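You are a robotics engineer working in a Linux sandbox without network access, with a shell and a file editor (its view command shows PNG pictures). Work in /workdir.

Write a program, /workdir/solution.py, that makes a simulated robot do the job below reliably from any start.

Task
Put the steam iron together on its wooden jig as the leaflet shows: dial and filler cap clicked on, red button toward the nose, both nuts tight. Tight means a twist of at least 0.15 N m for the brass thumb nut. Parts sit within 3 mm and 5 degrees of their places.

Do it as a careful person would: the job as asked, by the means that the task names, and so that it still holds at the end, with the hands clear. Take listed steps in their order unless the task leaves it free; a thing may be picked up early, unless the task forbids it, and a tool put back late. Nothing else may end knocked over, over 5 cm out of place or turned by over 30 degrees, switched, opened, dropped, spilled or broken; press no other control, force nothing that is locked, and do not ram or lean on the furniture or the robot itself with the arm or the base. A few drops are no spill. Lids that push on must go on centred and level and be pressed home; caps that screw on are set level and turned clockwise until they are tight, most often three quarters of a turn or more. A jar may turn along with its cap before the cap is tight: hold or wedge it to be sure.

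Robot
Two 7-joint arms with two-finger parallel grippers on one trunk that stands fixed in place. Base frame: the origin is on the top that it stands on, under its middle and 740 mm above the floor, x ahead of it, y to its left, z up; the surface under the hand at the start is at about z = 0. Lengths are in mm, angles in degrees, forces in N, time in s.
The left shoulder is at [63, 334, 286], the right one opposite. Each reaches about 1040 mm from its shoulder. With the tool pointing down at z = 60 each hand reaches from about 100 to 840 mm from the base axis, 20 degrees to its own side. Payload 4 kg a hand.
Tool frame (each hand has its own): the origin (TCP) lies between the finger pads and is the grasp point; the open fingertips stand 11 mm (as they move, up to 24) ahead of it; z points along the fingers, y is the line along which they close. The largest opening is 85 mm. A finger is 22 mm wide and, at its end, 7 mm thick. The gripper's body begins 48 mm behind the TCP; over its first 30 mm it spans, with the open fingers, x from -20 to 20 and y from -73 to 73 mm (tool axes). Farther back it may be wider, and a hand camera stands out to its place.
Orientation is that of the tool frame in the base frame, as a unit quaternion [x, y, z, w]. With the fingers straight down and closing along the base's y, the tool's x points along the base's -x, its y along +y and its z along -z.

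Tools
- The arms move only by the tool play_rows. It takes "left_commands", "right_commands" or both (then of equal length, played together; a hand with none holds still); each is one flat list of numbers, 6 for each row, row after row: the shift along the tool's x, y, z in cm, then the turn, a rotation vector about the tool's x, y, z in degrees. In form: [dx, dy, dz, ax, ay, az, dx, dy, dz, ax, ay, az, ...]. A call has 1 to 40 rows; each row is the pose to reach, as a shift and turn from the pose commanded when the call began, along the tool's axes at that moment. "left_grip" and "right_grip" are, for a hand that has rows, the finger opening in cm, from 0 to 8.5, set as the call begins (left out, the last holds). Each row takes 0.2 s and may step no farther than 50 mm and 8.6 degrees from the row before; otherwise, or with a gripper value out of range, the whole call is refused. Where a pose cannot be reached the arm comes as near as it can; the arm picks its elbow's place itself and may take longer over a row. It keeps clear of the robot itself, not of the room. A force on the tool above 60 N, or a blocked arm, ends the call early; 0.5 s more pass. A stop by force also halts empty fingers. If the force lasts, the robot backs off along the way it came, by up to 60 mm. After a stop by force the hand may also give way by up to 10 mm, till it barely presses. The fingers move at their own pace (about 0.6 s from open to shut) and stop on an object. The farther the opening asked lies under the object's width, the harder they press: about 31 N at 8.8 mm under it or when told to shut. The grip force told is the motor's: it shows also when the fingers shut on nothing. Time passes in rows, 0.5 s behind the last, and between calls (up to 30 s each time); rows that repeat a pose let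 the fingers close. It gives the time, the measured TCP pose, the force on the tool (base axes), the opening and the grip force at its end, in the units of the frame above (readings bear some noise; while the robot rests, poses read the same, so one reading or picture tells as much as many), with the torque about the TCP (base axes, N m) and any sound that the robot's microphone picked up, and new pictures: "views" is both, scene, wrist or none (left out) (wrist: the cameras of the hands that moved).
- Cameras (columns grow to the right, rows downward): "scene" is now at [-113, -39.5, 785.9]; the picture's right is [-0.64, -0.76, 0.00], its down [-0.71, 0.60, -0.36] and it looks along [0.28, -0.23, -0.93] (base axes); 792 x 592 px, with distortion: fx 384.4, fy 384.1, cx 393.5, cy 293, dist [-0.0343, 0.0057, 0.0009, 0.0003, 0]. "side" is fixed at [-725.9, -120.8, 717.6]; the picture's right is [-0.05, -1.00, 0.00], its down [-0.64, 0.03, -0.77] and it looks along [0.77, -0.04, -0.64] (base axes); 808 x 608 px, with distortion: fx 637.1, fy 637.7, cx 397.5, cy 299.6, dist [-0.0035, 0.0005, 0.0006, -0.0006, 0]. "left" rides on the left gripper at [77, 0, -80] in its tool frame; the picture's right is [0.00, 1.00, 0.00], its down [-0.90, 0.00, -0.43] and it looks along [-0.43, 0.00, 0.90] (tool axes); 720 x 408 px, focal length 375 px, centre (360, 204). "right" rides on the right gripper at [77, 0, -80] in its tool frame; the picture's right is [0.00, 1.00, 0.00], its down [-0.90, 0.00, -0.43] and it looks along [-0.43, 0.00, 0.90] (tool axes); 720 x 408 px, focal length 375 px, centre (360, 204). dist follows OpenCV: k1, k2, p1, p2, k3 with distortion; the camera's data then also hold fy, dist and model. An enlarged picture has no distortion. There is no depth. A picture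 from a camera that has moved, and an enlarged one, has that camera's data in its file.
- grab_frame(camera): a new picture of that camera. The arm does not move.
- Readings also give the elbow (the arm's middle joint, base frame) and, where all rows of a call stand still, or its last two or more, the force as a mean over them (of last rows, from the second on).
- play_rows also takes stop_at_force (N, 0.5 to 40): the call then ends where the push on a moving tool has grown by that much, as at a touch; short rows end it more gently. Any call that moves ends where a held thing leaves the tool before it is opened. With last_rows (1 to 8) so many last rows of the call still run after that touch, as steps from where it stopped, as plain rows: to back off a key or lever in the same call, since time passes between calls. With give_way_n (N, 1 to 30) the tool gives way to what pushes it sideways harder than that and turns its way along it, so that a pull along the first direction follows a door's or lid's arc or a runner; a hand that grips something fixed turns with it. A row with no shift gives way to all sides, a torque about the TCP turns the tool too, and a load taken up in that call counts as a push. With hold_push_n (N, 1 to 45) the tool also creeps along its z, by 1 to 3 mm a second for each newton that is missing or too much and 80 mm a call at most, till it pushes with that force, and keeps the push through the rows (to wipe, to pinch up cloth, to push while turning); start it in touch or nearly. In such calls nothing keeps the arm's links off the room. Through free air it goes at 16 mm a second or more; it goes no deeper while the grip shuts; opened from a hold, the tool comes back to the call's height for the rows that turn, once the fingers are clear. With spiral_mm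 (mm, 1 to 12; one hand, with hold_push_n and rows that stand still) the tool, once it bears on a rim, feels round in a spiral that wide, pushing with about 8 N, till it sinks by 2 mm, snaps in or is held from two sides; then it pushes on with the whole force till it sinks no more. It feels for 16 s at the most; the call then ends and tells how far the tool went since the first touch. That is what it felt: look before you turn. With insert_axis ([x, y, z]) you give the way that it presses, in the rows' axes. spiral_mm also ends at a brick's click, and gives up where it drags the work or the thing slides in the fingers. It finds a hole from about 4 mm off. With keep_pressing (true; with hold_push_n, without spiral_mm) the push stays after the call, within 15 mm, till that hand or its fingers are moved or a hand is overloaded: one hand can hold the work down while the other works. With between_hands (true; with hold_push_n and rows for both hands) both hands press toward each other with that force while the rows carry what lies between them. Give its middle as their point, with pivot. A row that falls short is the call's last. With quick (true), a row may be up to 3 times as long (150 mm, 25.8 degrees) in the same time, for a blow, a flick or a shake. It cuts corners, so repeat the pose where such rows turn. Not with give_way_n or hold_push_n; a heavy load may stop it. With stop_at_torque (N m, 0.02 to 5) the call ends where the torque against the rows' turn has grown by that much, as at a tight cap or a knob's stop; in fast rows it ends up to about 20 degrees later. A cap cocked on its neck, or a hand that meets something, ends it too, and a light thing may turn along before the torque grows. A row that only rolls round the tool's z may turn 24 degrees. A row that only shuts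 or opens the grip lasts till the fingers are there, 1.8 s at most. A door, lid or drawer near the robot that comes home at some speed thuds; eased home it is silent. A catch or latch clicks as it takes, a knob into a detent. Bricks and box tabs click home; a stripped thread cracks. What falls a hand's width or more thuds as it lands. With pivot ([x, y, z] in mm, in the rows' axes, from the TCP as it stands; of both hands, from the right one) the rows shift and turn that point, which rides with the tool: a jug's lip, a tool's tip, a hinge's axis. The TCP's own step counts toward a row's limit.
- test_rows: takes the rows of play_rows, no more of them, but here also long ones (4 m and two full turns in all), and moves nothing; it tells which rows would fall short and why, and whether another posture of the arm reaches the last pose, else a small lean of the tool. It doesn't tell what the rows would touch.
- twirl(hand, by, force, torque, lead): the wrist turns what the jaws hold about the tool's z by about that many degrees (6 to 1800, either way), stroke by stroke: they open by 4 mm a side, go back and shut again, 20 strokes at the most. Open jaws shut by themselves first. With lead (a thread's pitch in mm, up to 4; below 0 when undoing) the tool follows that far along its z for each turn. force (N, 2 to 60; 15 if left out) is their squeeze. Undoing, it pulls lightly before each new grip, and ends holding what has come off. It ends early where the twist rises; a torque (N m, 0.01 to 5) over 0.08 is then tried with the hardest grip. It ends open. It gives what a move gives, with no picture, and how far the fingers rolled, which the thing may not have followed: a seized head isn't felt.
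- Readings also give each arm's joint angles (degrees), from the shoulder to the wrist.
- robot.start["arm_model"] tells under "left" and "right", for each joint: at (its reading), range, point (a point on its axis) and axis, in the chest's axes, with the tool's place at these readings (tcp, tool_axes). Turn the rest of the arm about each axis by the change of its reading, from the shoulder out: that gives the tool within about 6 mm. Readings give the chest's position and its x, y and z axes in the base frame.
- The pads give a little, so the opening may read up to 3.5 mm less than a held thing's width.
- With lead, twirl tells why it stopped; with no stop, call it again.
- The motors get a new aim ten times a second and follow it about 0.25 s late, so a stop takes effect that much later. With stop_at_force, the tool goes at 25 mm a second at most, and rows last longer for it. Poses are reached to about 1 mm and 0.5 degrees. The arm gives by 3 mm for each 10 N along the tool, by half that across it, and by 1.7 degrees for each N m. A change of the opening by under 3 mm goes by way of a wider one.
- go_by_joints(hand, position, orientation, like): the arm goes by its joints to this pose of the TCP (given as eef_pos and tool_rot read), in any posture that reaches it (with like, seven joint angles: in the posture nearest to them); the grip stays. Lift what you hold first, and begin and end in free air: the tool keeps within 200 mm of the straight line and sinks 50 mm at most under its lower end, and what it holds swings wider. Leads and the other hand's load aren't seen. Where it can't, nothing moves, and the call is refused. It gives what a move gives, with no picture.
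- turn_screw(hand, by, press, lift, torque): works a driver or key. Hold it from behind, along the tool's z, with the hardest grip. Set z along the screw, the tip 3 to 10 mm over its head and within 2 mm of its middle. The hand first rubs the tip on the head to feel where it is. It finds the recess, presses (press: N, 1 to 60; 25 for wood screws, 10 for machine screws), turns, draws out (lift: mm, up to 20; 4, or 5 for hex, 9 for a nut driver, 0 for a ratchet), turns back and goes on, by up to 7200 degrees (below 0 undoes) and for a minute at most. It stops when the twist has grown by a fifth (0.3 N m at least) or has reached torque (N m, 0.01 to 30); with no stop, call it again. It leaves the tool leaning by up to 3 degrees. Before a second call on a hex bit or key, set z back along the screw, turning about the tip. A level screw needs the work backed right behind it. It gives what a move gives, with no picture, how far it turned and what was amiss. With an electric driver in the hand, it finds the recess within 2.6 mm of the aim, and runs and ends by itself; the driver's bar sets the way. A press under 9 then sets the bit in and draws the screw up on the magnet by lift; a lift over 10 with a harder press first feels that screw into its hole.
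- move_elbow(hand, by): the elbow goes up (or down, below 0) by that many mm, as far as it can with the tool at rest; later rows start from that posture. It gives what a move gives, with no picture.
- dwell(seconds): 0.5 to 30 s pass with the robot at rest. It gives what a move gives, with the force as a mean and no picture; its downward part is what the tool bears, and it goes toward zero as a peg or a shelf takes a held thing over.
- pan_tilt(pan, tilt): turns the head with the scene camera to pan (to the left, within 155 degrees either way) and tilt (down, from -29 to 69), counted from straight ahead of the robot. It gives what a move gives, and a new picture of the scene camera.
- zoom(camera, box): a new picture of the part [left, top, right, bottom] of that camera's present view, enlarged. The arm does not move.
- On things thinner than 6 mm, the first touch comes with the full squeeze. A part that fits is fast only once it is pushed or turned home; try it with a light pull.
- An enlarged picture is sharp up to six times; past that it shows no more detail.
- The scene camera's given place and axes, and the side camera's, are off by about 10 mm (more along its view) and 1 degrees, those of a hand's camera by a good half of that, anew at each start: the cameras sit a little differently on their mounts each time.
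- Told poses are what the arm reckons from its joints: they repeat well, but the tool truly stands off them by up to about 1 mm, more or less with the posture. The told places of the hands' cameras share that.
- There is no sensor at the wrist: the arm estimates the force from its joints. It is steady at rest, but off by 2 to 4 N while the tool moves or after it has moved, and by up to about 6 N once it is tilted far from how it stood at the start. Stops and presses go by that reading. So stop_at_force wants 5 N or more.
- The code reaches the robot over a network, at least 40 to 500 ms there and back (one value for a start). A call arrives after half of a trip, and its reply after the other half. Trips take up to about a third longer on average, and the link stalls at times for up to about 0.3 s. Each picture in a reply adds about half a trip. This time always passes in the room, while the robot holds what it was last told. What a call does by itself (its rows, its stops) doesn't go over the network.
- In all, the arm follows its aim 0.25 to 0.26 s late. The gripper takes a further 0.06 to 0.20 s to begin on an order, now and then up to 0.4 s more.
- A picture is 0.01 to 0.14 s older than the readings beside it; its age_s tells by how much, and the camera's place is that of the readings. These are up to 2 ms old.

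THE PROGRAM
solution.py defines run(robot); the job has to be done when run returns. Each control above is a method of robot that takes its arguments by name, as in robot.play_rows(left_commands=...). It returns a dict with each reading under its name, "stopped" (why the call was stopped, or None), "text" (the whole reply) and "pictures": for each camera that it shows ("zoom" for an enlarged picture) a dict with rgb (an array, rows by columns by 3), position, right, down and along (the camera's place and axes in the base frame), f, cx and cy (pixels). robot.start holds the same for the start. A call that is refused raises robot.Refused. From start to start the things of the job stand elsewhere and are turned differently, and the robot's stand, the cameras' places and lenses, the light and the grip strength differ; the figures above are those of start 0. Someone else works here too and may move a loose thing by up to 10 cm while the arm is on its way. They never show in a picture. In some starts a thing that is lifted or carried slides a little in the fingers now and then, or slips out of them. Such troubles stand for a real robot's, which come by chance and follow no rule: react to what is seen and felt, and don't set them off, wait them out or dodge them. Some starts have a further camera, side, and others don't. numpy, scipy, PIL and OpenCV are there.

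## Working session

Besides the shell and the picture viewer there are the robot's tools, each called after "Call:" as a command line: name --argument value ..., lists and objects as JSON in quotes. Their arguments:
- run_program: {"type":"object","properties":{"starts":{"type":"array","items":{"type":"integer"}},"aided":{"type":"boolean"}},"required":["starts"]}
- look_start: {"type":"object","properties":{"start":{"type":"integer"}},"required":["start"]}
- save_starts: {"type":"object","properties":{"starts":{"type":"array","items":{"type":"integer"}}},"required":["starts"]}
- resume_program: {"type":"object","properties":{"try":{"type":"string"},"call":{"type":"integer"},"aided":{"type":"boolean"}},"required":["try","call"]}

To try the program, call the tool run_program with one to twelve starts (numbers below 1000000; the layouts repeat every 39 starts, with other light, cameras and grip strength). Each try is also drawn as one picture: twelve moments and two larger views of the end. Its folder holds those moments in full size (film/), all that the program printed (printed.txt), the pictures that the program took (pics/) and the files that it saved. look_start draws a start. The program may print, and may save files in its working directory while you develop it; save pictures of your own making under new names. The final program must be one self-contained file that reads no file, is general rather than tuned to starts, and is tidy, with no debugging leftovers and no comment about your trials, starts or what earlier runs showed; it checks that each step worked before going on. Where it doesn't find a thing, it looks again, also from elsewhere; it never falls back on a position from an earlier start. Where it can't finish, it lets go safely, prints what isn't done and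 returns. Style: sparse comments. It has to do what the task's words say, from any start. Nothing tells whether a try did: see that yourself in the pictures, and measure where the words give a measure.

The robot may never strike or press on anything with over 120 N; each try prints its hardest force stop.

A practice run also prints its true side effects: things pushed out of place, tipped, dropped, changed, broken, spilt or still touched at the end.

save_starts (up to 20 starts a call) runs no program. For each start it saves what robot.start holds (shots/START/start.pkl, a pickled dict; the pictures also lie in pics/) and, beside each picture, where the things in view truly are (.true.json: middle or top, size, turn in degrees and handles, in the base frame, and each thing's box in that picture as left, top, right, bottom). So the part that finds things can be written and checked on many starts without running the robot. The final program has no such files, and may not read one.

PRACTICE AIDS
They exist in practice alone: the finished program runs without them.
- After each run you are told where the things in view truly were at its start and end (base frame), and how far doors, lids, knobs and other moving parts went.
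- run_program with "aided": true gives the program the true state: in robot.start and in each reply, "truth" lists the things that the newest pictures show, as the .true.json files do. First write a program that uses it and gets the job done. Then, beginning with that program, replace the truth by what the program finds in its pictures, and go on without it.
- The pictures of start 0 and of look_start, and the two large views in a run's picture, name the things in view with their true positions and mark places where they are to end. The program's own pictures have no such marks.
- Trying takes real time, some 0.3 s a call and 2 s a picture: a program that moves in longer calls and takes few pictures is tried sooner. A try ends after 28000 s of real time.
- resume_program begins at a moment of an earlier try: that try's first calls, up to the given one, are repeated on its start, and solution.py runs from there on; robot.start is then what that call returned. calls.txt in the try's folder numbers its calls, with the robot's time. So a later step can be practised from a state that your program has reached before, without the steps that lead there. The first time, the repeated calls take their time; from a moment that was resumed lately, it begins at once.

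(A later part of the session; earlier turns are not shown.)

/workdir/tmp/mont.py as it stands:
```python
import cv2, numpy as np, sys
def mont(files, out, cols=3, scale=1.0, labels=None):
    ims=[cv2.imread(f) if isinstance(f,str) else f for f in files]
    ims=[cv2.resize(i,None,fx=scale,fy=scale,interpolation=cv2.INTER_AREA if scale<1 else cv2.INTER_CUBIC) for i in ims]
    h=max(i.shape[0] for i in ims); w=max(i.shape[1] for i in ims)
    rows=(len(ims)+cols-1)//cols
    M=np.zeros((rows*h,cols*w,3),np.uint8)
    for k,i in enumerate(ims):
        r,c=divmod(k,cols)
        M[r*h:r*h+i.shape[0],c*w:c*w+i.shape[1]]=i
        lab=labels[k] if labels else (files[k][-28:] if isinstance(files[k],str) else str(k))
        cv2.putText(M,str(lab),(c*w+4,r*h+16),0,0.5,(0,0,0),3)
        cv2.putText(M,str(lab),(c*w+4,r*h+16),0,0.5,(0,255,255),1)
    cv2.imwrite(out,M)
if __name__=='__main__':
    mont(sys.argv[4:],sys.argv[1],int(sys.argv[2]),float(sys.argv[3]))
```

```bash
cd /workdir && wc -l src/*.py dev/*.py && cat tmp/t9.sh && cat tmp/t9.py && cat tmp/dev2.py && cat tmp/build.sh
```

```text
    90 src/a_head.py
    74 src/b_mesh.py
   109 src/b_parts.py
    99 src/c_view.py
   171 src/c_zfind.py
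    88 src/d_arm.py
   148 src/e_plan.py
   138 src/f_rig.py
   315 src/g_bench.py
   108 src/h_choose.py
   374 src/i_job.py
    17 dev/exp1.py
   102 dev/exp2.py
    26 dev/exp3.py
    50 dev/exp4.py
    50 dev/hooks.py
     9 dev/main.py
    82 dev/x.py
  2050 total
cd /workdir; export OMP_NUM_THREADS=1; (python tmp/t9.py $(seq 0 2 38) > tmp/a.txt 2>&1 &  python tmp/t9.py $(seq 1 2 38) > tmp/b.txt 2>&1; wait); cat tmp/a.txt tmp/b.txt | sort -n | python -c "
import sys,re
for l in sys.stdin:
    w=l.split(); r=[x for x in w[1:] if not re.fullmatch(r'\w\w:[LR]\d|\ds',x)]
    if r: print(w[0],*r,end=' | ')"
exec(open('/workdir/tmp/dev2.py').read())
class Fake:
    class Refused(Exception): pass
    def __init__(s,i): s.start=start(i)
def mk(i):
    s,arms,things,J,walls=room(i)
    rig=Rig(Fake(i)); b=Bench(rig); rig.calibrated=set(HANDS); b.floor=0; b.doubt=10
    b.jig=J; b.loose=[Thing(k,T) for k,T in things]
    b.table=np.array([apply(J,(x,y,0))[:2] for x in np.linspace(-710,690,40) for y in np.linspace(-370,480,30)])
    class S: table_points=lambda s:np.zeros((0,2))
    b.measure_table(S())
    return rig,b
if __name__=='__main__':
  for i in map(int,sys.argv[1:]) if len(sys.argv)>1 else range(39):
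    rig,b=mk(i); t0=time.time(); out=[]
    for name in SEATS:
        o=''
        try:
            P=Planner(b,name)
            for it in range(4):
                p=P.best(); o+=f'{p.purpose[0] if p.purpose!="seat" else ""}{p.hand[0].upper()}{p.cost:.0f}'
                if p.purpose=='seat': break
                if p.purpose=='tow': p.thing.T=shifted(p.thing.T,p.shift); o+=f'[{lean_of(p.grip@np.diag([1,-1,-1,1])):.0f}]>'
                else:
                    b.loose.remove(p.thing); T,q=P.resting_place(p.hand,inv(p.grip)); b.loose.append(Thing(P.kind,T)); o+='>'
            b.loose.remove(p.thing)
        except Trouble as e:
            o+='FAIL '+str(e); t=[t for t in b.loose if t.kind==kind_of(name)]
            if t: o+=f'@{t[0].T[:2,3]}{yaw_of(t[0].T):.0f}'; b.loose.remove(t[0])
        b.mounted[name]=inv(b.jig)@b.seat(name); out.append(name[:2]+':'+o)
    print(i,' '.join(out),f'{time.time()-t0:.0f}s',flush=True)
import pickle,sys,json,os,glob,time
sys.path.insert(0,'/workdir/tmp')
from mont import mont
for f in sorted(glob.glob("/workdir/src/*.py"))+["/workdir/dev/hooks.py"]: exec(compile(open(f).read(),f,'exec'))
np.set_printoptions(precision=2,suppress=True,linewidth=170)
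def draw(view,shape,T,img=None,col=(255,0,255),s=1):
    if img is None: img=cv2.resize(view.rgb[...,::-1],None,fx=s,fy=s,interpolation=cv2.INTER_CUBIC)
    i=shape.seen_from(inv(T)[:3,3]); P=apply(T,shape.points[i]); ok=view.in_sight(P)
    for u in (view.pixels(P[ok])+.5)*s-.5: cv2.circle(img,(int(u[0]*16),int(u[1]*16)),12,col,-1,cv2.LINE_AA,4)
    return img
def truth(i):
    T={}
    for f in glob.glob(f'/workdir/shots/{i}/pics/*.true.json'):
        for t in json.load(open(f))['things']: T[(t['name'],tuple(t['centre']))]=t
    return list(T.values())
def start(i): return pickle.load(open(f'/workdir/shots/{i}/start.pkl','rb'))
def load(base):
    base=base.replace('.png','')
    c=json.load(open(base+'.json')); c={k:(np.array(v) if isinstance(v,list) else v) for k,v in c.items()}
    c['rgb']=cv2.imread(base+'.png')[...,::-1]; return c
NAMES={'sole plate':'plate','cream heat shield':'shield','green water tank':'tank','grey handle':'handle','black heat dial':'dial','yellow filler cap':'cap','brass thumb nut':'nut','leaflet':'leaflet'}
def layout(i):
    s=start(i); tr=truth(i)
    arms={h:Arm(s['arm_model'][h],np.array(s['chest position'])) for h in HANDS}
    things=[(NAMES[t['name']],flat(*t['centre'][:2],0,t['yaw'])) for t in tr]
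    return s,arms,things
def room(i):
    J,_=pickle.load(open('/workdir/tmp/jigs.pkl','rb'))[i]
    s,arms,things=layout(i)
    walls=[]
    for n,d in ((-J[:3,1],480),(-J[:3,0],690)):
        off=n@J[:3,3]-d+30
        off=min(off,min(n@a.shoulder for a in arms.values())-75)
        walls.append((n,off))
    return s,arms,things,J,walls
def wsight(png,opening=85,lens=np.eye(4),blue=None):
    s=Sight(load(png) if isinstance(png,str) else png,blue); s.camera='left'; s.T=s.told@lens
    s.mask_shape(fingers(opening),inv(MOUNT@lens)); s.balance(); return s
def fit6(s,shape,T0,reaches=(12,8,5,3,2,1.5),spread=[10,10,10,3,3,3]):
    st=inv(s.T)@T0
    x,sh,n,se=fit([(s,shape,lambda x:st@pose(x[:3],x[3:]))],np.zeros(6),spread,reaches)
    return st@pose(x[:3],x[3:]),sh,n,se
def pic(run,call):
    calls=[int(l.split()[0]) for l in open(f'/workdir/runs/{run}/calls.txt') if l.split()[-1] in('grab_frame','zoom','pan_tilt')]
    fs=sorted((f for f in glob.glob(f'/workdir/runs/{run}/pics/*.png') if not os.path.basename(f).startswith('000')),key=lambda f:int(os.path.basename(f).split('_')[0]))
    return fs[calls.index(call)]
def bundle(build,p0,items,prior=1.0,reaches=(1.5,1,.8,.6,.6)):
    """items: [sight,T from camera]; refines shape parameters and poses"""
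    p=np.array(p0,float); counts=build(p,None).counts; n=len(p)
    for reach in reaches:
        sh=build(p,counts); ds=[build(p+1e-3*e,counts) for e in np.eye(n)]
        rows=[];R=[];W=[];L=[]
        for k,(s,T) in enumerate(items):
            px=np.clip(reach*s.f/np.median(apply(T,sh.points)[:,2]),2,45)
            i,nr,uv,w=s.edges(sh,T,px)
            res=lambda S,T:((s.pixels(apply(T,S.points[i]))-uv)*nr).sum(1)
            r=res(sh,T); J=np.zeros((len(r),n+6*len(items)))
            for j in range(n): J[:,j]=(res(ds[j],T)-r)/1e-3
            for j in range(6): J[:,n+6*k+j]=(res(sh,T@nudge(1e-3*np.eye(6)[j]))-r)/1e-3
            rows.append(J);R.append(r);W.append(w);L.append(np.full(len(r),px))
        J,r,w0,L=map(np.concatenate,(rows,R,W,L)); mv=np.zeros(J.shape[1])
        P=np.r_[np.broadcast_to(prior,n)**-2.,np.tile([.1,.1,.1,4,1,.1],len(items))]
        for width in(1.2,.9,.7,.6,.6):
            w=w0*np.maximum(0,1-((r+J@mv)/(width*L))**2)**2
            H=J.T@(J*w[:,None])+np.diag(P); mv=-np.linalg.solve(H,J.T@(w*r)+P*np.r_[p-p0,np.zeros(6*len(items))])
        p=p+mv[:n]
        for k,it in enumerate(items): it[1]=it[1]@nudge(mv[n+6*k:n+6*k+6])
    print('rms',np.sqrt((w*(r+J@mv)**2).sum()/w.sum()),'se',np.sqrt(np.diag(inv(H)))[:n])
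    return p,build(p,None)
#!/bin/bash
# build.sh [dev extra files...]: dev build when given "dev"
cd /workdir
if [ "$1" = dev ]; then shift; cat src/*.py dev/hooks.py "$@" > solution.py
else cat src/*.py | grep -v '#dbg' > solution.py; fi
python -c "import ast;ast.parse(open('solution.py').read())" && wc -l solution.py
python -m pyflakes solution.py 2>/dev/null | head
```

```bash
cd /workdir && cat src/a_head.py src/b_mesh.py src/b_parts.py
```

```text
"""Puts the steam iron together on its jig. Lengths in mm, angles in degrees, poses as 4x4 matrices."""
import re
from collections import Counter, namedtuple
from contextlib import suppress
from dataclasses import dataclass
from itertools import chain, product

import cv2
import numpy as np
from numpy.linalg import inv, norm
from scipy.sparse.csgraph import dijkstra
from scipy.spatial import KDTree
from scipy.spatial.distance import cdist
from scipy.spatial.transform import Rotation

HANDS = ("left", "right")
EX, EY, EZ = np.eye(3)


class Trouble(Exception):
    """A step did not work out."""


def other_than(hand):
    return HANDS[1 - HANDS.index(hand)]


def pose(p=(0, 0, 0), turn=(0, 0, 0)):
    T = np.eye(4)
    T[:3, :3] = Rotation.from_rotvec(np.array(turn, float), degrees=True).as_matrix()
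    T[:3, 3] = p
    return T


def nudge(x):
    return pose(x[:3], x[3:6])


def flat(x, y, z=0.0, yaw=0.0):
    return pose((x, y, z), (0, 0, yaw))


def downward(p, yaw, pitch=0.0, roll=0.0):
    """Fingers down, the camera toward yaw. Pitch raises the camera's side."""
    return pose(p, (0, 0, yaw)) @ np.diag([1.0, -1, -1, 1]) @ pose(turn=(0, pitch, 0)) @ pose(turn=(roll, 0, 0))


def raised(T, dz):
    return shifted(T, dz * EZ)


def shifted(T, by):
    T = T.copy()
    T[..., :3, 3] += by
    return T


def apply(T, points):
    return np.asarray(points, float) @ T[:3, :3].T + T[:3, 3]


def turn_of(T):
    return Rotation.from_matrix(T[:3, :3]).as_rotvec(degrees=True)


def yaw_of(T):
    return np.degrees(np.arctan2(T[1, 0], T[0, 0]))


def lean_of(T):
    return np.degrees(np.arccos(np.clip(T[2, 2], -1, 1)))


def unit(v):
    return v / (norm(v, axis=-1, keepdims=True) + 1e-12)


def wrap(angle):
    return (angle + 180) % 360 - 180


def apart(A, B):
    """The distance and the angle between two poses."""
    return norm(A[:3, 3] - B[:3, 3]), norm(turn_of(inv(A) @ B))


def placed(T, balls):
    """Balls (x, y, z, radius) carried by one pose or by many."""
    centres = balls[:, :3] @ np.swapaxes(T[..., :3, :3], -1, -2) + T[..., None, :3, 3]
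    return np.concatenate([centres, np.broadcast_to(balls[:, 3:], (*centres.shape[:-1], 1))], axis=-1)

# ---------------------------------------------------------------- shapes

def ring(xy, z):
    return np.c_[xy, np.full(len(xy), float(z))]


def circle(x, y, r, z, n=20):
    a = np.arange(n) * 2 * np.pi / n
    return ring(np.c_[x + r * np.cos(a), y + r * np.sin(a)], z)


def rect(x0, x1, half, z, r=0.0):
    if not r:
        return outline([x0, x1], [half, half], z)
    c, s = r * np.cos(np.radians([[0, 30, 60, 90], [90, 60, 30, 0]]))
    return outline(np.r_[x0 + r - c, x1 - r + s], half - r + np.r_[s, c], z)


def outline(xs, halves, z):
    xs, halves = np.array(xs, float), np.array(halves, float)
    return ring(np.c_[np.r_[xs, xs[::-1]], np.r_[-halves, halves[::-1]]], z)


def lathe(x, y, profile, n=20):
    return [circle(x, y, r, z, n) for r, z in profile]


class Shape:
    """Convex solids (stacks of rings) and flat marks (ring, +1 if darker inside), sampled along their edges."""

    def __init__(self, solids, marks=(), spacing=3.0, counts=None):
        self.planes, edges = [], []
        for k, rings in enumerate(solids):
            V = np.array(rings)
            W = np.roll(V, -1, axis=1)
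            side = unit(np.cross(W[:-1] - V[1:], W[1:] - V[:-1]))
            lid = np.tile(EZ, (1, V.shape[1], 1))
            face = np.concatenate([-lid, side, lid])
            for a, b, n1, n2 in ((V, W, face[:-1], face[1:]), (V[:-1], V[1:], side, np.roll(side, 1, axis=1))):
                e = np.concatenate([a, b, n1, n2], axis=2).reshape(-1, 12)
                edges.append(np.c_[e, np.full(len(e), k), np.zeros(len(e))])
            normals = np.r_[side.reshape(-1, 3), [-EZ, EZ]]
            self.planes.append((normals, (normals @ V.reshape(-1, 3).T).max(axis=1)))
        for V, polarity in marks:
            up = np.tile(EZ, (len(V), 1))
            edges.append(np.c_[V, np.roll(V, -1, axis=0), up, up, np.full(len(V), -1), np.full(len(V), polarity)])
        e = np.concatenate(edges)
        span = e[:, 3:6] - e[:, :3]
        self.counts = np.maximum(1, np.round(norm(span, axis=1) / spacing)).astype(int) if counts is None else counts
        i = np.repeat(np.arange(len(e)), self.counts)
        along = (np.arange(len(i)) - (np.cumsum(self.counts) - self.counts)[i] + 0.5) / self.counts[i]
        self.points, self.tangents = e[i, :3] + span[i] * along[:, None], unit(span)[i]
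        self.n1, self.n2, self.owner, self.polarity = e[i, 6:9], e[i, 9:12], e[i, 12], e[i, 13]
        self.sharp = ((self.n1 * self.n2).sum(axis=1) < 0.62) | (self.owner < 0)

    def hides(self, points, eye, owner=None):
        hidden = np.zeros(len(points), bool)
        for k, (normals, offsets) in enumerate(self.planes):
            a = points @ normals.T - offsets + 0.3
            b = normals @ eye - offsets + 0.3
            t = a / np.where(np.abs(a - b) < 1e-9, 1e-9, a - b)
            enter = np.where(a > 0, np.where(b < 0, t, 2), 0).max(axis=1)
            leave = np.where((b > 0) & (a <= 0), t, 1).min(axis=1)
            hidden |= (enter < leave) & (True if owner is None else owner != k)
        return hidden

    def seen_from(self, eye):
        ray = unit(eye - self.points)
        a, b = (ray * self.n1).sum(axis=1), (ray * self.n2).sum(axis=1)
        end_on = np.abs((ray * self.tangents).sum(axis=1)) > 0.975
        i = np.flatnonzero(~end_on & ((a * b < 0) | (self.sharp & (a > 0.1) & (b > 0.1))))
        return i[~self.hides(self.points[i], eye, self.owner[i])]


# The iron's frame: x toward the nose, z up from the sole's underside. Each part's own frame has its foot at z = 0.
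STATIONS = np.array([0, 17, 37, 61, 90, 120, 147.5, 173, 195, 215, 232, 250]) / 250
BEAM = np.array([45.9, 50.9, 53.7, 55, 54.9, 52.9, 48.25, 40.7, 31.8, 22.1, 12.5, 1]) / 55
JIG_TOP, STUDS, STUD_TOP = 12.0, (-90.0, 35.0), 134.0
COARSE = [0, 3, 6, 11]


def boat(x0, x1, half, z, pick=slice(None)):
    return outline(x0 + STATIONS[pick] * (x1 - x0), BEAM[pick] * half, z)


def box(x0, x1, half, z0, z1):
    return [rect(x0, x1, half, z0), rect(x0, x1, half, z1)]


def bar(x0, x1, half, z0, z1, r):
    steps = [(r - r * np.cos(a), r - r * np.sin(a)) for a in np.radians([0, 30, 60, 86])]
    levels = [(inset, z0 + dz) for inset, dz in steps[::-1]] + [(inset, z1 - dz) for inset, dz in steps]
    return [rect(x0 + inset, x1 - inset, half - inset, z, r - inset) for inset, z in levels]


BOARD = [rect(-160, 140, 75, 0), rect(-160, 140, 75, 10.8), rect(-158.8, 138.8, 73.8, JIG_TOP)]
PEGS = [lathe(x, side * y, [(5.9, JIG_TOP), (5.9, 15.5), (4.3, 18.2)], 12)
        for x, y in ((-132.1, 25), (-60.1, 62.3), (75.2, 37.3)) for side in (1, -1)]
SCREWS = [(circle(x, y, 3.9, 12.5, 10), 0) for x in (-148, 128) for y in (63, -63)]
RODS = [lathe(x, 0, [(2.45, 22), (2.45, STUD_TOP - 2), (1.45, STUD_TOP)], 12) for x in STUDS]
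POSTS = [box(x - 2.5, x + 2.5, 2.5, 22, STUD_TOP) for x in STUDS]
SHAPES = {
    "jig": Shape([BOARD] + PEGS, [(boat(-125, 125, 55, 12.1), 1)] + SCREWS),
    "plate": Shape([[boat(-122.4, 122.4, 53.5, 0), boat(-125, 125, 55, 6)],
                    box(-105, 50, 20, 6, 18) + [rect(-103, 48, 18, 22)]] + RODS),
    "shield": Shape([[boat(-125, 125, 55, 0), boat(-125, 125, 55, 11.7), boat(-121.7, 120.8, 51.4, 18)]],
                    [(rect(-105.6, 50.6, 20.55, 18), 0)]),
    "tank": Shape([[boat(-113.6, 111.7, 29.35, 0), boat(-113.6, 111.7, 29.35, 22.7), boat(-110.1, 107.8, 25.95, 28)],
                   lathe(72, 0, [(7.5, 28), (7.5, 32.6), (4, 35)]), lathe(-28, 0, [(3.95, 28), (3.95, 34.8), (2.15, 37)])],
                  [(circle(x, 0, 3.3, 28, 40), 1) for x in STUDS] + [(circle(72, 0, 3.4, 35.1), 1)], 2.5),
    "handle": Shape([bar(-81.6, 78.35, 15.05, 41, 65, 7),
                     [rect(-84.5, -41.2, 19.3, 1.5, 4.8), rect(-81.5, -45.1, 19.2, 36.5, 4.8)],
                     [rect(47.5, 81, 13.6, 1.5, 4.8), rect(50, 76, 14, 36.5, 4.8)]],
                    [(circle(x, 0, 3.3, 65, 40), 1) for x in (-62.5, 62.5)] + [(rect(26.35, 42.25, 6.9, 65.3), 0)], 2),
    "dial": Shape([lathe(0, 0, [(19.4, 0), (19.4, 7), (19, 13), (18.4, 15), (16.5, 16)], 36)],
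                  [(circle(0, 0, 13, 16.1, 60), -1)], 1.5),
    "cap": Shape([lathe(0, 0, [(12, 0), (12, 14), (11.4, 15.4), (10, 16)], 48)], (), 1.5),
    "nut": Shape([lathe(0, 0, [(11.4, 0), (11.4, 12.5), (11.1, 13)], 48)], [(circle(0, 0, 2.85, 13, 30), 1)], 1.5),
    "leaflet": Shape([[rect(-210, 210, 2, 0) + [0, -94, 0], rect(-210, 210, 2, 265) + [0, 58, 0]]], (), 12),
}
HULLS = {
    "jig": Shape([box(-160, 140, 75, 0, 14)] + [lathe(*peg[0].mean(axis=0)[:2], [(8, 12), (8, 18)], 4) for peg in PEGS], (), 10),
    "plate": Shape([[boat(-125, 130, 57, z, COARSE) for z in (0, 6)], box(-105, 50, 20, 6, 22)] + POSTS, (), 20),
    "shield": Shape([[r + [0, y, 0] for r in box(-125, 50, 17.2, 0, 18)] for y in (37.8, -37.8)]
                    + [box(-125, -105.5, 46, 0, 18), [outline([50, 127], [46, 5], z) for z in (0, 18)]], (), 20),
    "tank": Shape([[boat(-113, 117, 31, z, COARSE) for z in (0, 29)], box(-32, -24, 4, 28, 37), box(64, 80, 8, 28, 35)], (), 20),
    "handle": Shape([box(-82, 79, 15, 41, 66), box(-85, -41, 20, 0, 41), box(47, 81, 14, 0, 41)], (), 20),
    "dial": Shape([lathe(0, 0, [(21, 0), (21, 16)], 8)], (), 20),
    "cap": Shape([lathe(0, 0, [(13, 0), (13, 16)], 8)], (), 20),
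    "nut": Shape([lathe(0, 0, [(13, 0), (13, 13)], 8)], (), 20),
    "leaflet": Shape([[rect(-210, 210, 96, 0), rect(-210, 210, 3, 265) + [0, 58, 0]]], (), 20),
}
SEATS = {"plate": flat(0, 0, 0), "shield": flat(0, 0, 6), "tank": flat(0, 0, 24), "dial": flat(-28, 0, 52),
         "cap": flat(72, 0, 52), "handle": flat(-27.5, 0, 52), "nut 1": flat(STUDS[0], 0, 117),
         "nut 2": flat(STUDS[1], 0, 117)}
ROUND = ("dial", "cap", "nut")


def kind_of(name):
    return name.split()[0]


# ---------------------------------------------------------------- the robot's body

MOUNT = pose((77, 0, -80), (0, -25.5, 0)) @ pose(turn=(0, 0, 90))


def fingertip(opening):
    """How far the fingertips stand ahead of the TCP: they swing forward as they shut."""
    return np.sqrt(57.15 ** 2 - (opening / 2 - 5.15) ** 2) - 32.26


def fingers(opening):
    """The fingers as solids in the tool's frame, a little too large, to mask them in the hand's pictures."""
    tip, y = fingertip(opening), opening / 2
    solids = []
    for side in (1, -1):
        solids.append([r + [0, side * (y + 7), 0] for r in box(-13.5, 13.5, 9.5, tip - 40, tip + 2.5)])
        solids.append([r + [0, side * (y + 14), 0] for r in box(-22, 22, 22, tip - 75, tip - 33)])
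    return Shape(solids, (), 100)


def hand_balls(opening):
    """Rows of x, y, z, radius that fill the hand, in the tool's frame."""
    tip, y = fingertip(opening), opening / 2
    balls = [(0, 0, -z, 40) for z in (100, 130, 160)] + [(0, 0, -z, 47) for z in (200, 240, 275)]
    balls += [(85, 0, -100, 23), (55, 0, -115, 10), (55, 0, -155, 22)]
    for s in (1, -1):
        balls += [(x, s * (y + 4), tip - 4, 4) for x in (-7, 7)]
        balls += [(x, s * (y + 6.5), tip - z, 7) for x in (-4, 4) for z in (13, 23, 33)]
        balls += [(x, s * b, z, 12) for x in (-9, 9) for b, z in ((y + 18, tip - 47), (y / 2 + 38, -58), (55, -80))]
        balls += [(0, s * 18, -72, 25), (-42, s * 7, -96, 16), (-42, s * 7, -112, 16), (55, s * 32, -155, 22)]
    return np.array(balls, float)


def capsule(a, b, radius, n):
    return np.c_[np.linspace(a, b, n), np.full(n, radius)]


MAST = np.r_[capsule((0, 0, 5), (0, 0, 45), 52, 3), capsule((-105, 11, 105), (54, 11, 105), 16, 11),
             capsule((-105, -11, 105), (54, -11, 105), 16, 11), [(-85, 0, 110, 40)],
             capsule((-5, 0, 130), (-157, 0, 720), 26, 24), [(-120, 0, 770, 85)]]
```

```bash
cd /workdir && cat src/c_view.py src/c_zfind.py
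```

```text
# ---------------------------------------------------------------- fitting shapes to pictures

class View:
    """A picture with its camera's pose; `covers` lists (shape, pose from the camera) that hide what lies behind."""

    def __init__(self, picture):
        self.f, self.centre = picture["f"], np.array([picture["cx"], picture["cy"]]) - 0.5
        self.T = np.eye(4)
        axes = np.stack([picture[k] for k in ("right", "down", "along")], axis=1)
        self.T[:3, :3] = Rotation.from_matrix(axes).as_matrix()
        self.T[:3, 3] = picture["position"]
        self.rgb = np.ascontiguousarray(picture["rgb"])
        if picture.get("dist") is not None:
            cx, cy = self.centre
            lens = np.array([[self.f, 0, cx], [0, picture.get("fy", self.f), cy], [0, 0, 1]])
            plain = np.array([[self.f, 0, cx], [0, self.f, cy], [0, 0, 1]])
            self.rgb = cv2.undistort(self.rgb, lens, np.array(picture["dist"], float), None, plain)
        self.size = np.array(self.rgb.shape[1::-1])
        self.soft = cv2.GaussianBlur(self.rgb.astype(np.float32), (0, 0), 0.9)
        self.covers = []

    def pixels(self, points):
        return self.f * points[..., :2] / np.maximum(points[..., 2:], 1.0) + self.centre

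    def project(self, points):
        return self.pixels(apply(inv(self.T), points))

    def on_plane(self, uv, z):
        uv = np.atleast_2d(uv)
        rays = np.c_[(uv - self.centre) / self.f, np.ones(len(uv))] @ self.T[:3, :3].T
        return self.T[:3, 3] + rays * (z - self.T[2, 3]) / np.minimum(rays[:, 2:], -1e-3)

    def colours(self, uv):
        uv = uv.astype(np.float32)
        return cv2.remap(self.soft, uv[..., 0], uv[..., 1], cv2.INTER_LINEAR, borderMode=cv2.BORDER_REPLICATE)

    def in_sight(self, points, own=None):
        uv = self.pixels(points)
        ok = (points[:, 2] > 20) & ((uv > 4) & (uv < self.size - 4)).all(axis=1)
        for shape, T in self.covers:
            if shape is not own:
                i, back = np.flatnonzero(ok), inv(T)
                ok[i[shape.hides(apply(back, points[i]), back[:3, 3])]] = False
        return ok

    def edges(self, shape, T, reach):
        """For the shape at T (from the camera): sample numbers, their normals in the picture, edges found, weights."""
        i = shape.seen_from(inv(T)[:3, 3])
        i = i[self.in_sight(apply(T, shape.points[i]), shape)]
        if not len(i):
            return i, np.zeros((0, 2)), np.zeros((0, 2)), np.zeros(0)
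        uv = self.pixels(apply(T, shape.points[i]))
        along = unit(self.pixels(apply(T, shape.points[i] + 0.1 * shape.tangents[i])) - uv)
        normal = np.c_[-along[:, 1], along[:, 0]]
        s = np.arange(-int(reach) - 2, int(reach) + 3)
        line = uv[:, None] + s[:, None] * normal[:, None]
        profile = sum(self.colours(line + k * along[:, None]) for k in (-1.5, 0, 1.5)) / 3
        slope = (profile[:, 2:] - profile[:, :-2]) / 2
        g = norm(slope, axis=2) * (slope.sum(axis=2) * shape.polarity[i, None] >= 0)
        before, peak, after = g[:, :-2], g[:, 1:-1], g[:, 2:]
        strength = np.where((peak >= before) & (peak > after) & (peak > 2), peak / (peak + 12), 0)
        j = (strength * np.exp(-0.7 * (s[2:-2] / reach) ** 2)).argmax(axis=1)
        a, b, c, weight = (m[np.arange(len(j)), j] for m in (before, peak, after, strength))
        shift = s[2:-2][j] + np.clip(0.5 * (a - c) / np.minimum(a - 2 * b + c, -1e-6), -0.5, 0.5)
        return i, normal, uv + shift[:, None] * normal, weight


def fit(terms, x, spread, reaches):
    """Moves x so that each (view, shape, x -> pose from the camera) lies on its edges. Reaches are in mm.

    Returns x, the share of samples that met an edge, their number, and the standard errors of x."""
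    x, spread = np.array(x, float), np.array(spread, float)
    first, steps = x.copy(), np.eye(len(x)) * 1e-3
    for reach in reaches:
        found = []
        for view, shape, place in terms:
            T = place(x)
            scale = view.f / max(np.median(apply(T, shape.points[::10])[:, 2]), 50)
            pixels = np.clip(reach * scale, 2, 45)
            found.append((*view.edges(shape, T, pixels), pixels))
        weight = np.concatenate([f[3] for f in found])
        limit = np.concatenate([np.full(len(f[0]), f[4]) for f in found])

        def misses(x):
            return np.concatenate([((view.pixels(apply(place(x), shape.points[i])) - uv) * normal).sum(axis=1)
                                   for (view, shape, place), (i, normal, uv, _, _) in zip(terms, found)])

        r = misses(x)
        J = np.stack([(misses(x + d) - r) / 1e-3 for d in steps], axis=1)
        move = np.zeros(len(x))
        for width in (1.2, 0.9, 0.7, 0.6, 0.6):
            w = weight * np.maximum(0, 1 - ((r + J @ move) / (width * limit)) ** 2) ** 2
            H = J.T @ (J * w[:, None]) + np.diag(spread ** -2)
            move = -np.linalg.solve(H, J.T @ (w * r) + (x - first) / spread ** 2)
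        x = x + move
    met = (np.abs(r + J @ move) < np.maximum(1.2, 0.5 * limit)) & (weight > 0.2)
    return x, met.sum() / max(len(met), 1), len(met), np.sqrt(np.diag(inv(H)))



# ---------------------------------------------------------------- finding things by their colours

# Ranges of lightness, warmth and greenness: logarithms of colour ratios, counted from the table's blue.
PAINTS = {
    "table": ((-1.3, 0.8), (-0.35, 0.21), (-0.08, 0.08)),
    "grey": ((-0.7, 1.5), (0.22, 0.62), (-0.06, 0.075)),
    "cream": ((0.2, 1.5), (0.3, 0.95), (-0.04, 0.125)),
    "ivory": ((0.1, 1.5), (0.35, 0.95), (0.0, 0.2)),
    "green": ((-0.3, 1.2), (0.2, 0.6), (0.095, 0.3)),
    "black": ((-4, -0.05), (0.2, 0.9), (-0.1, 0.16)),
    "yellow": ((-0.8, 1.5), (0.72, 4), (0.11, 1.2)),
    "red": ((-1.5, 1), (0.7, 4), (-1.5, -0.15)),
    "wood": ((-0.25, 1.5), (0.45, 1.9), (-0.02, 0.25)),
    "mat": ((-1.5, -0.06), (0.5, 1.5), (-0.1, 0.15)),
}


def line(a, b, n):
    return np.linspace(a, b, n)


def on_leaflet(xs, heights):
    return np.array([(x, 152 * h - 96, 265 * h) for x in xs for h in heights])


# For each kind: points, the paint that shows there, a weight (below 0: must not show). The first group is sought.
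PROBES = {
    "jig": [(boat(-112, 102, 43, 12), "mat", 2), (rect(-114, -95, 37, 12), "mat", 1),
            (outline([90, 105, 122], [44, 36, 28], 12), "wood", 1),
            (outline(np.linspace(-147, 128, 8), [66] * 8, 12), "wood", 2),
            (np.r_[outline(np.linspace(-174, 154, 7), [90] * 7, 6), rect(-176, 156, 30, 6)], "table", 2)],
    "plate": [(boat(-115, 106, 46, 6), "grey", 3), (line((-85, 0, 22), (35, 0, 22), 6), "grey", 2),
              (boat(-137, 144, 68, 3), "table", 4)],
    "shield": [(boat(-116, 104, 44, 18), "cream", 3), (line((-85, 0, 9), (30, 0, 9), 6), "table", 2),
               (boat(-141, 148, 72, 9), "table", 4)],
    "tank": [(boat(-103, 88, 19, 26), "green", 5), (boat(-134, 138, 50, 14), "table", 4)],
    "handle": [(line((31, 0, 66), (36, 0, 66), 2), "red", 2), (line((-72, 0, 60), (15, 0, 60), 7), "grey", 2.5),
               (line((52, 0, 60), (70, 0, 60), 2), "grey", 1),
               (np.r_[rect(-25, 25, 34, 53), rect(-65, 65, 38, 53), rect(-104, 100, 1, 53)], "table", 3)],
    "dial": [(circle(0, 0, 6, 16, 6), "ivory", 3), (circle(0, 0, 17.5, 11, 10), "black", 3),
             (circle(0, 0, 33, 8, 10), "table", 3)],
    "cap": [(circle(0, 0, 6.5, 11, 8), "yellow", 5), (circle(0, 0, 25, 7, 10), "table", 4)],
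    "leaflet": [(on_leaflet((-198, -105, 0, 105, 198), (0.04, 0.33, 0.62, 0.95)), "cream", 5),
                (np.r_[line((-200, -115, 0), (200, -115, 0), 8), rect(-232, 232, 12, 0) + [0, -85, 0]], "table", 4),
                (np.r_[on_leaflet((-230, 230), (0.55, 0.75, 0.95)), on_leaflet((-150, 0, 150), [1.08])], "cream", -2)],
}
PROBES["nut"] = PROBES["cap"]
FAR = 1e4


class Sight(View):
    """A view that knows its paints: +1 where a pixel has one, -1 where it has not, 0 where the robot is in the way."""

    def __init__(self, picture, blue=None):
        super().__init__(picture)
        self.depth = np.where(self.rgb.max(axis=2) > 0, FAR, 0).astype(np.float32)
        self.depth[[0, -1]] = self.depth[:, [0, -1]] = 0
        self.blue, self.maps = blue, {}
        self.camera, self.told = None, self.T

    def mask_balls(self, balls):
        points = apply(inv(self.T), balls[:, :3])
        for k in np.argsort(balls[:, 3] - points[:, 2]):
            p, uv, radius = points[k], self.pixels(points[k]), balls[k, 3]
            if p[2] > max(radius, 0.57 * norm(p) - radius):
                cv2.circle(self.depth, uv.astype(int), int(self.f * radius * norm(p) / p[2] ** 2), p[2] - radius, -1)

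    def mask_shape(self, shape, T):
        for k in range(len(shape.planes)):
            points = apply(T, shape.points[shape.owner == k])
            uv = self.pixels(points[points[:, 2] > 5]).clip(-1e4, 1e4)
            if len(uv):
                cv2.fillConvexPoly(self.depth, cv2.convexHull(uv.astype(np.int32)), 0)

    def in_sight(self, points, own=None):
        return super().in_sight(points, own) & (self.lookup(self.depth, self.pixels(points)) > points[:, 2])

    def lookup(self, image, uv):
        uv = np.clip(uv + 0.5, 0, self.size - 1).astype(int)
        return image[uv[..., 1], uv[..., 0]]

    def balance(self):
        """Measures the table's blue; what was known of it stays where too little of the table shows."""
        colours = self.soft[::3, ::3][self.depth[::3, ::3] == FAR] + 4
        blueness = np.log(colours[:, 2] / colours[:, 0]) - 2 * (colours[:, 2] < colours[:, 1])
        bluest = np.percentile(blueness, 95) if self.blue is None else np.log(self.blue[2] / self.blue[0]) + 0.04
        if np.mean(blueness > bluest - 0.16) > 0.04:
            self.blue = np.median(colours[blueness > bluest - 0.16], axis=0)
        return self.blue

    def paint(self, name):
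        if not self.maps:
            r, g, b = np.log((self.soft + 4) / self.blue).transpose(2, 0, 1)
            self.maps["tones"] = np.stack([(r + g + b) / 3, r - b, g - (r + b) / 2], axis=2).astype(np.float32)
        if name not in self.maps:
            low, high = np.array(PAINTS[name], float).T
            self.maps[name] = (cv2.inRange(self.maps["tones"], low, high) // 127).astype(np.int8) - 1
        return self.maps[name] * (self.depth == FAR)

    def table_points(self):
        mask = cv2.morphologyEx((self.paint("table") > 0).astype(np.uint8), cv2.MORPH_OPEN, np.ones((5, 5)))
        _, labels, stats, _ = cv2.connectedComponentsWithStats(mask)
        mask = (mask > 0) & (stats[labels, 4] > 2500)
        return self.on_plane(np.argwhere(mask[::3, ::3])[:, ::-1] * 3, 0)[:, :2]

    def rate(self, kind, places, z):
        """For rows of x, y, yaw: a score, and the worst agreement of a group of probes where it is in view."""
        c, s = np.cos(np.radians(places[:, 2:])), np.sin(np.radians(places[:, 2:]))
        means, shown = [], []
        for points, paint, weight in PROBES[kind]:
            x, y, height = points.T
            world = np.stack([places[:, :1] + c * x - s * y, places[:, 1:2] + s * x + c * y, z + height + 0 * c], 2)
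            votes = np.sign(weight) * self.lookup(self.paint(paint), self.project(world))
            means.append(votes.mean(axis=1))
            shown.append(np.abs(votes).mean(axis=1))
        score = np.average(means, axis=0, weights=[abs(group[2]) for group in PROBES[kind]])
        return 0.6 * score + 0.4 * np.min(means, axis=0), (np.array(means) / np.maximum(shown, 0.3)).min(axis=0)

    def find(self, kind, area, z=0.0):
        """Likely places of the kind inside the polygon `area`, as (score, pose), the best first."""
        step, extent = (4, 12) if kind in ROUND else {"leaflet": (16, 200), "handle": (6, 80)}.get(kind, (8, 120))
        low, high = area.min(axis=0), area.max(axis=0)
        grid = np.mgrid[low[0]:high[0]:step, low[1]:high[1]:step].transpose(1, 2, 0)
        points, paint, _ = PROBES[kind][0]
        top = np.dstack([grid, np.full(grid.shape[:2], z + points[:, 2].mean())])
        painted = (self.lookup(self.paint(paint), self.project(top)) > 0).astype(np.float32)
        close = cv2.blur(painted, (extent // step | 1,) * 2) > (0.002 if kind == "handle" else 0.15)
        inside = cv2.fillConvexPoly(np.zeros(close.shape, np.uint8), ((area - low) / step).astype(int)[:, ::-1], 1)
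        cells = grid[close & (inside > 0)]
        yaws = [0] if kind in ROUND else range(-180, 180, 6)
        places = np.concatenate([np.c_[cells, np.full(len(cells), yaw)] for yaw in yaws])
        score = np.concatenate([self.rate(kind, chunk, z)[0] for chunk in np.array_split(places, len(yaws))])
        around = np.mgrid[-3:4, -3:4, -3:4].reshape(3, -1).T * [step / 3, step / 3, 0 if kind in ROUND else 2]
        found = []
        while len(score) and score.max() > 0.15 and len(found) < 6:
            best = places[score.argmax()]
            score[(norm(places[:, :2] - best[:2], axis=1) < extent + 8) & (abs(wrap(places[:, 2] - best[2])) < 90)] = -1
            fine, agreement = self.rate(kind, best + around, z)
            x, y, yaw = best + around[fine >= fine.max() - 0.02].mean(axis=0)
            found.append((fine.max() * (agreement[fine.argmax()] > 0.45), flat(x, y, z, yaw)))
        return sorted((f for f in found if f[0] > 0.3), key=lambda f: -f[0])

    def settle(self, kind, T, reaches=(8, 5, 3, 2)):
        """Moves a thing that lies level onto its edges. Returns its pose and the share of its edges that were met."""
        back, spread = inv(self.T), [20, 20, 0.01 if kind in ROUND else 10]
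        x, share, count, _ = fit([(self, SHAPES[kind], lambda x: back @ T @ flat(x[0], x[1], 0, x[2]))],
                                 np.zeros(3), spread, reaches)
        return T @ flat(x[0], x[1], 0, x[2]), share if count > 25 else 0.0

    def close_up(self, kind, T):
        """Settles a thing from several starts around where it was last seen."""
        best = (T, 0.0)
        for x, y in product((0, -5, 5), repeat=2):
            best = max(best, self.settle(kind, T @ flat(x, y), (5, 4, 3, 2, 1.2)), key=lambda result: result[1])
            if best[1] > 0.85:
                break
        return best

    def belies(self, kind, T):
        """Whether neither a thing's colours nor, as under glare, its edges are where it was."""
        score = self.rate(kind, np.array([[*T[:2, 3], yaw_of(T)]]), T[2, 3])[0][0]
        return score < -0.25 and self.settle(kind, T, (6, 4, 3, 2))[1] < 0.75

    def has_hole(self, T):
        """Tells a nut from the cap."""
        middle = np.concatenate([circle(0, 0, r, 13, 10) for r in (0.7, 1.8, 3)])
        inner, outer = (self.colours(self.project(apply(T, p))[None])[0].sum(axis=1)
                        for p in (middle, circle(0, 0, 7, 13)))
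        return np.percentile(inner, 10) / np.median(outer)
```

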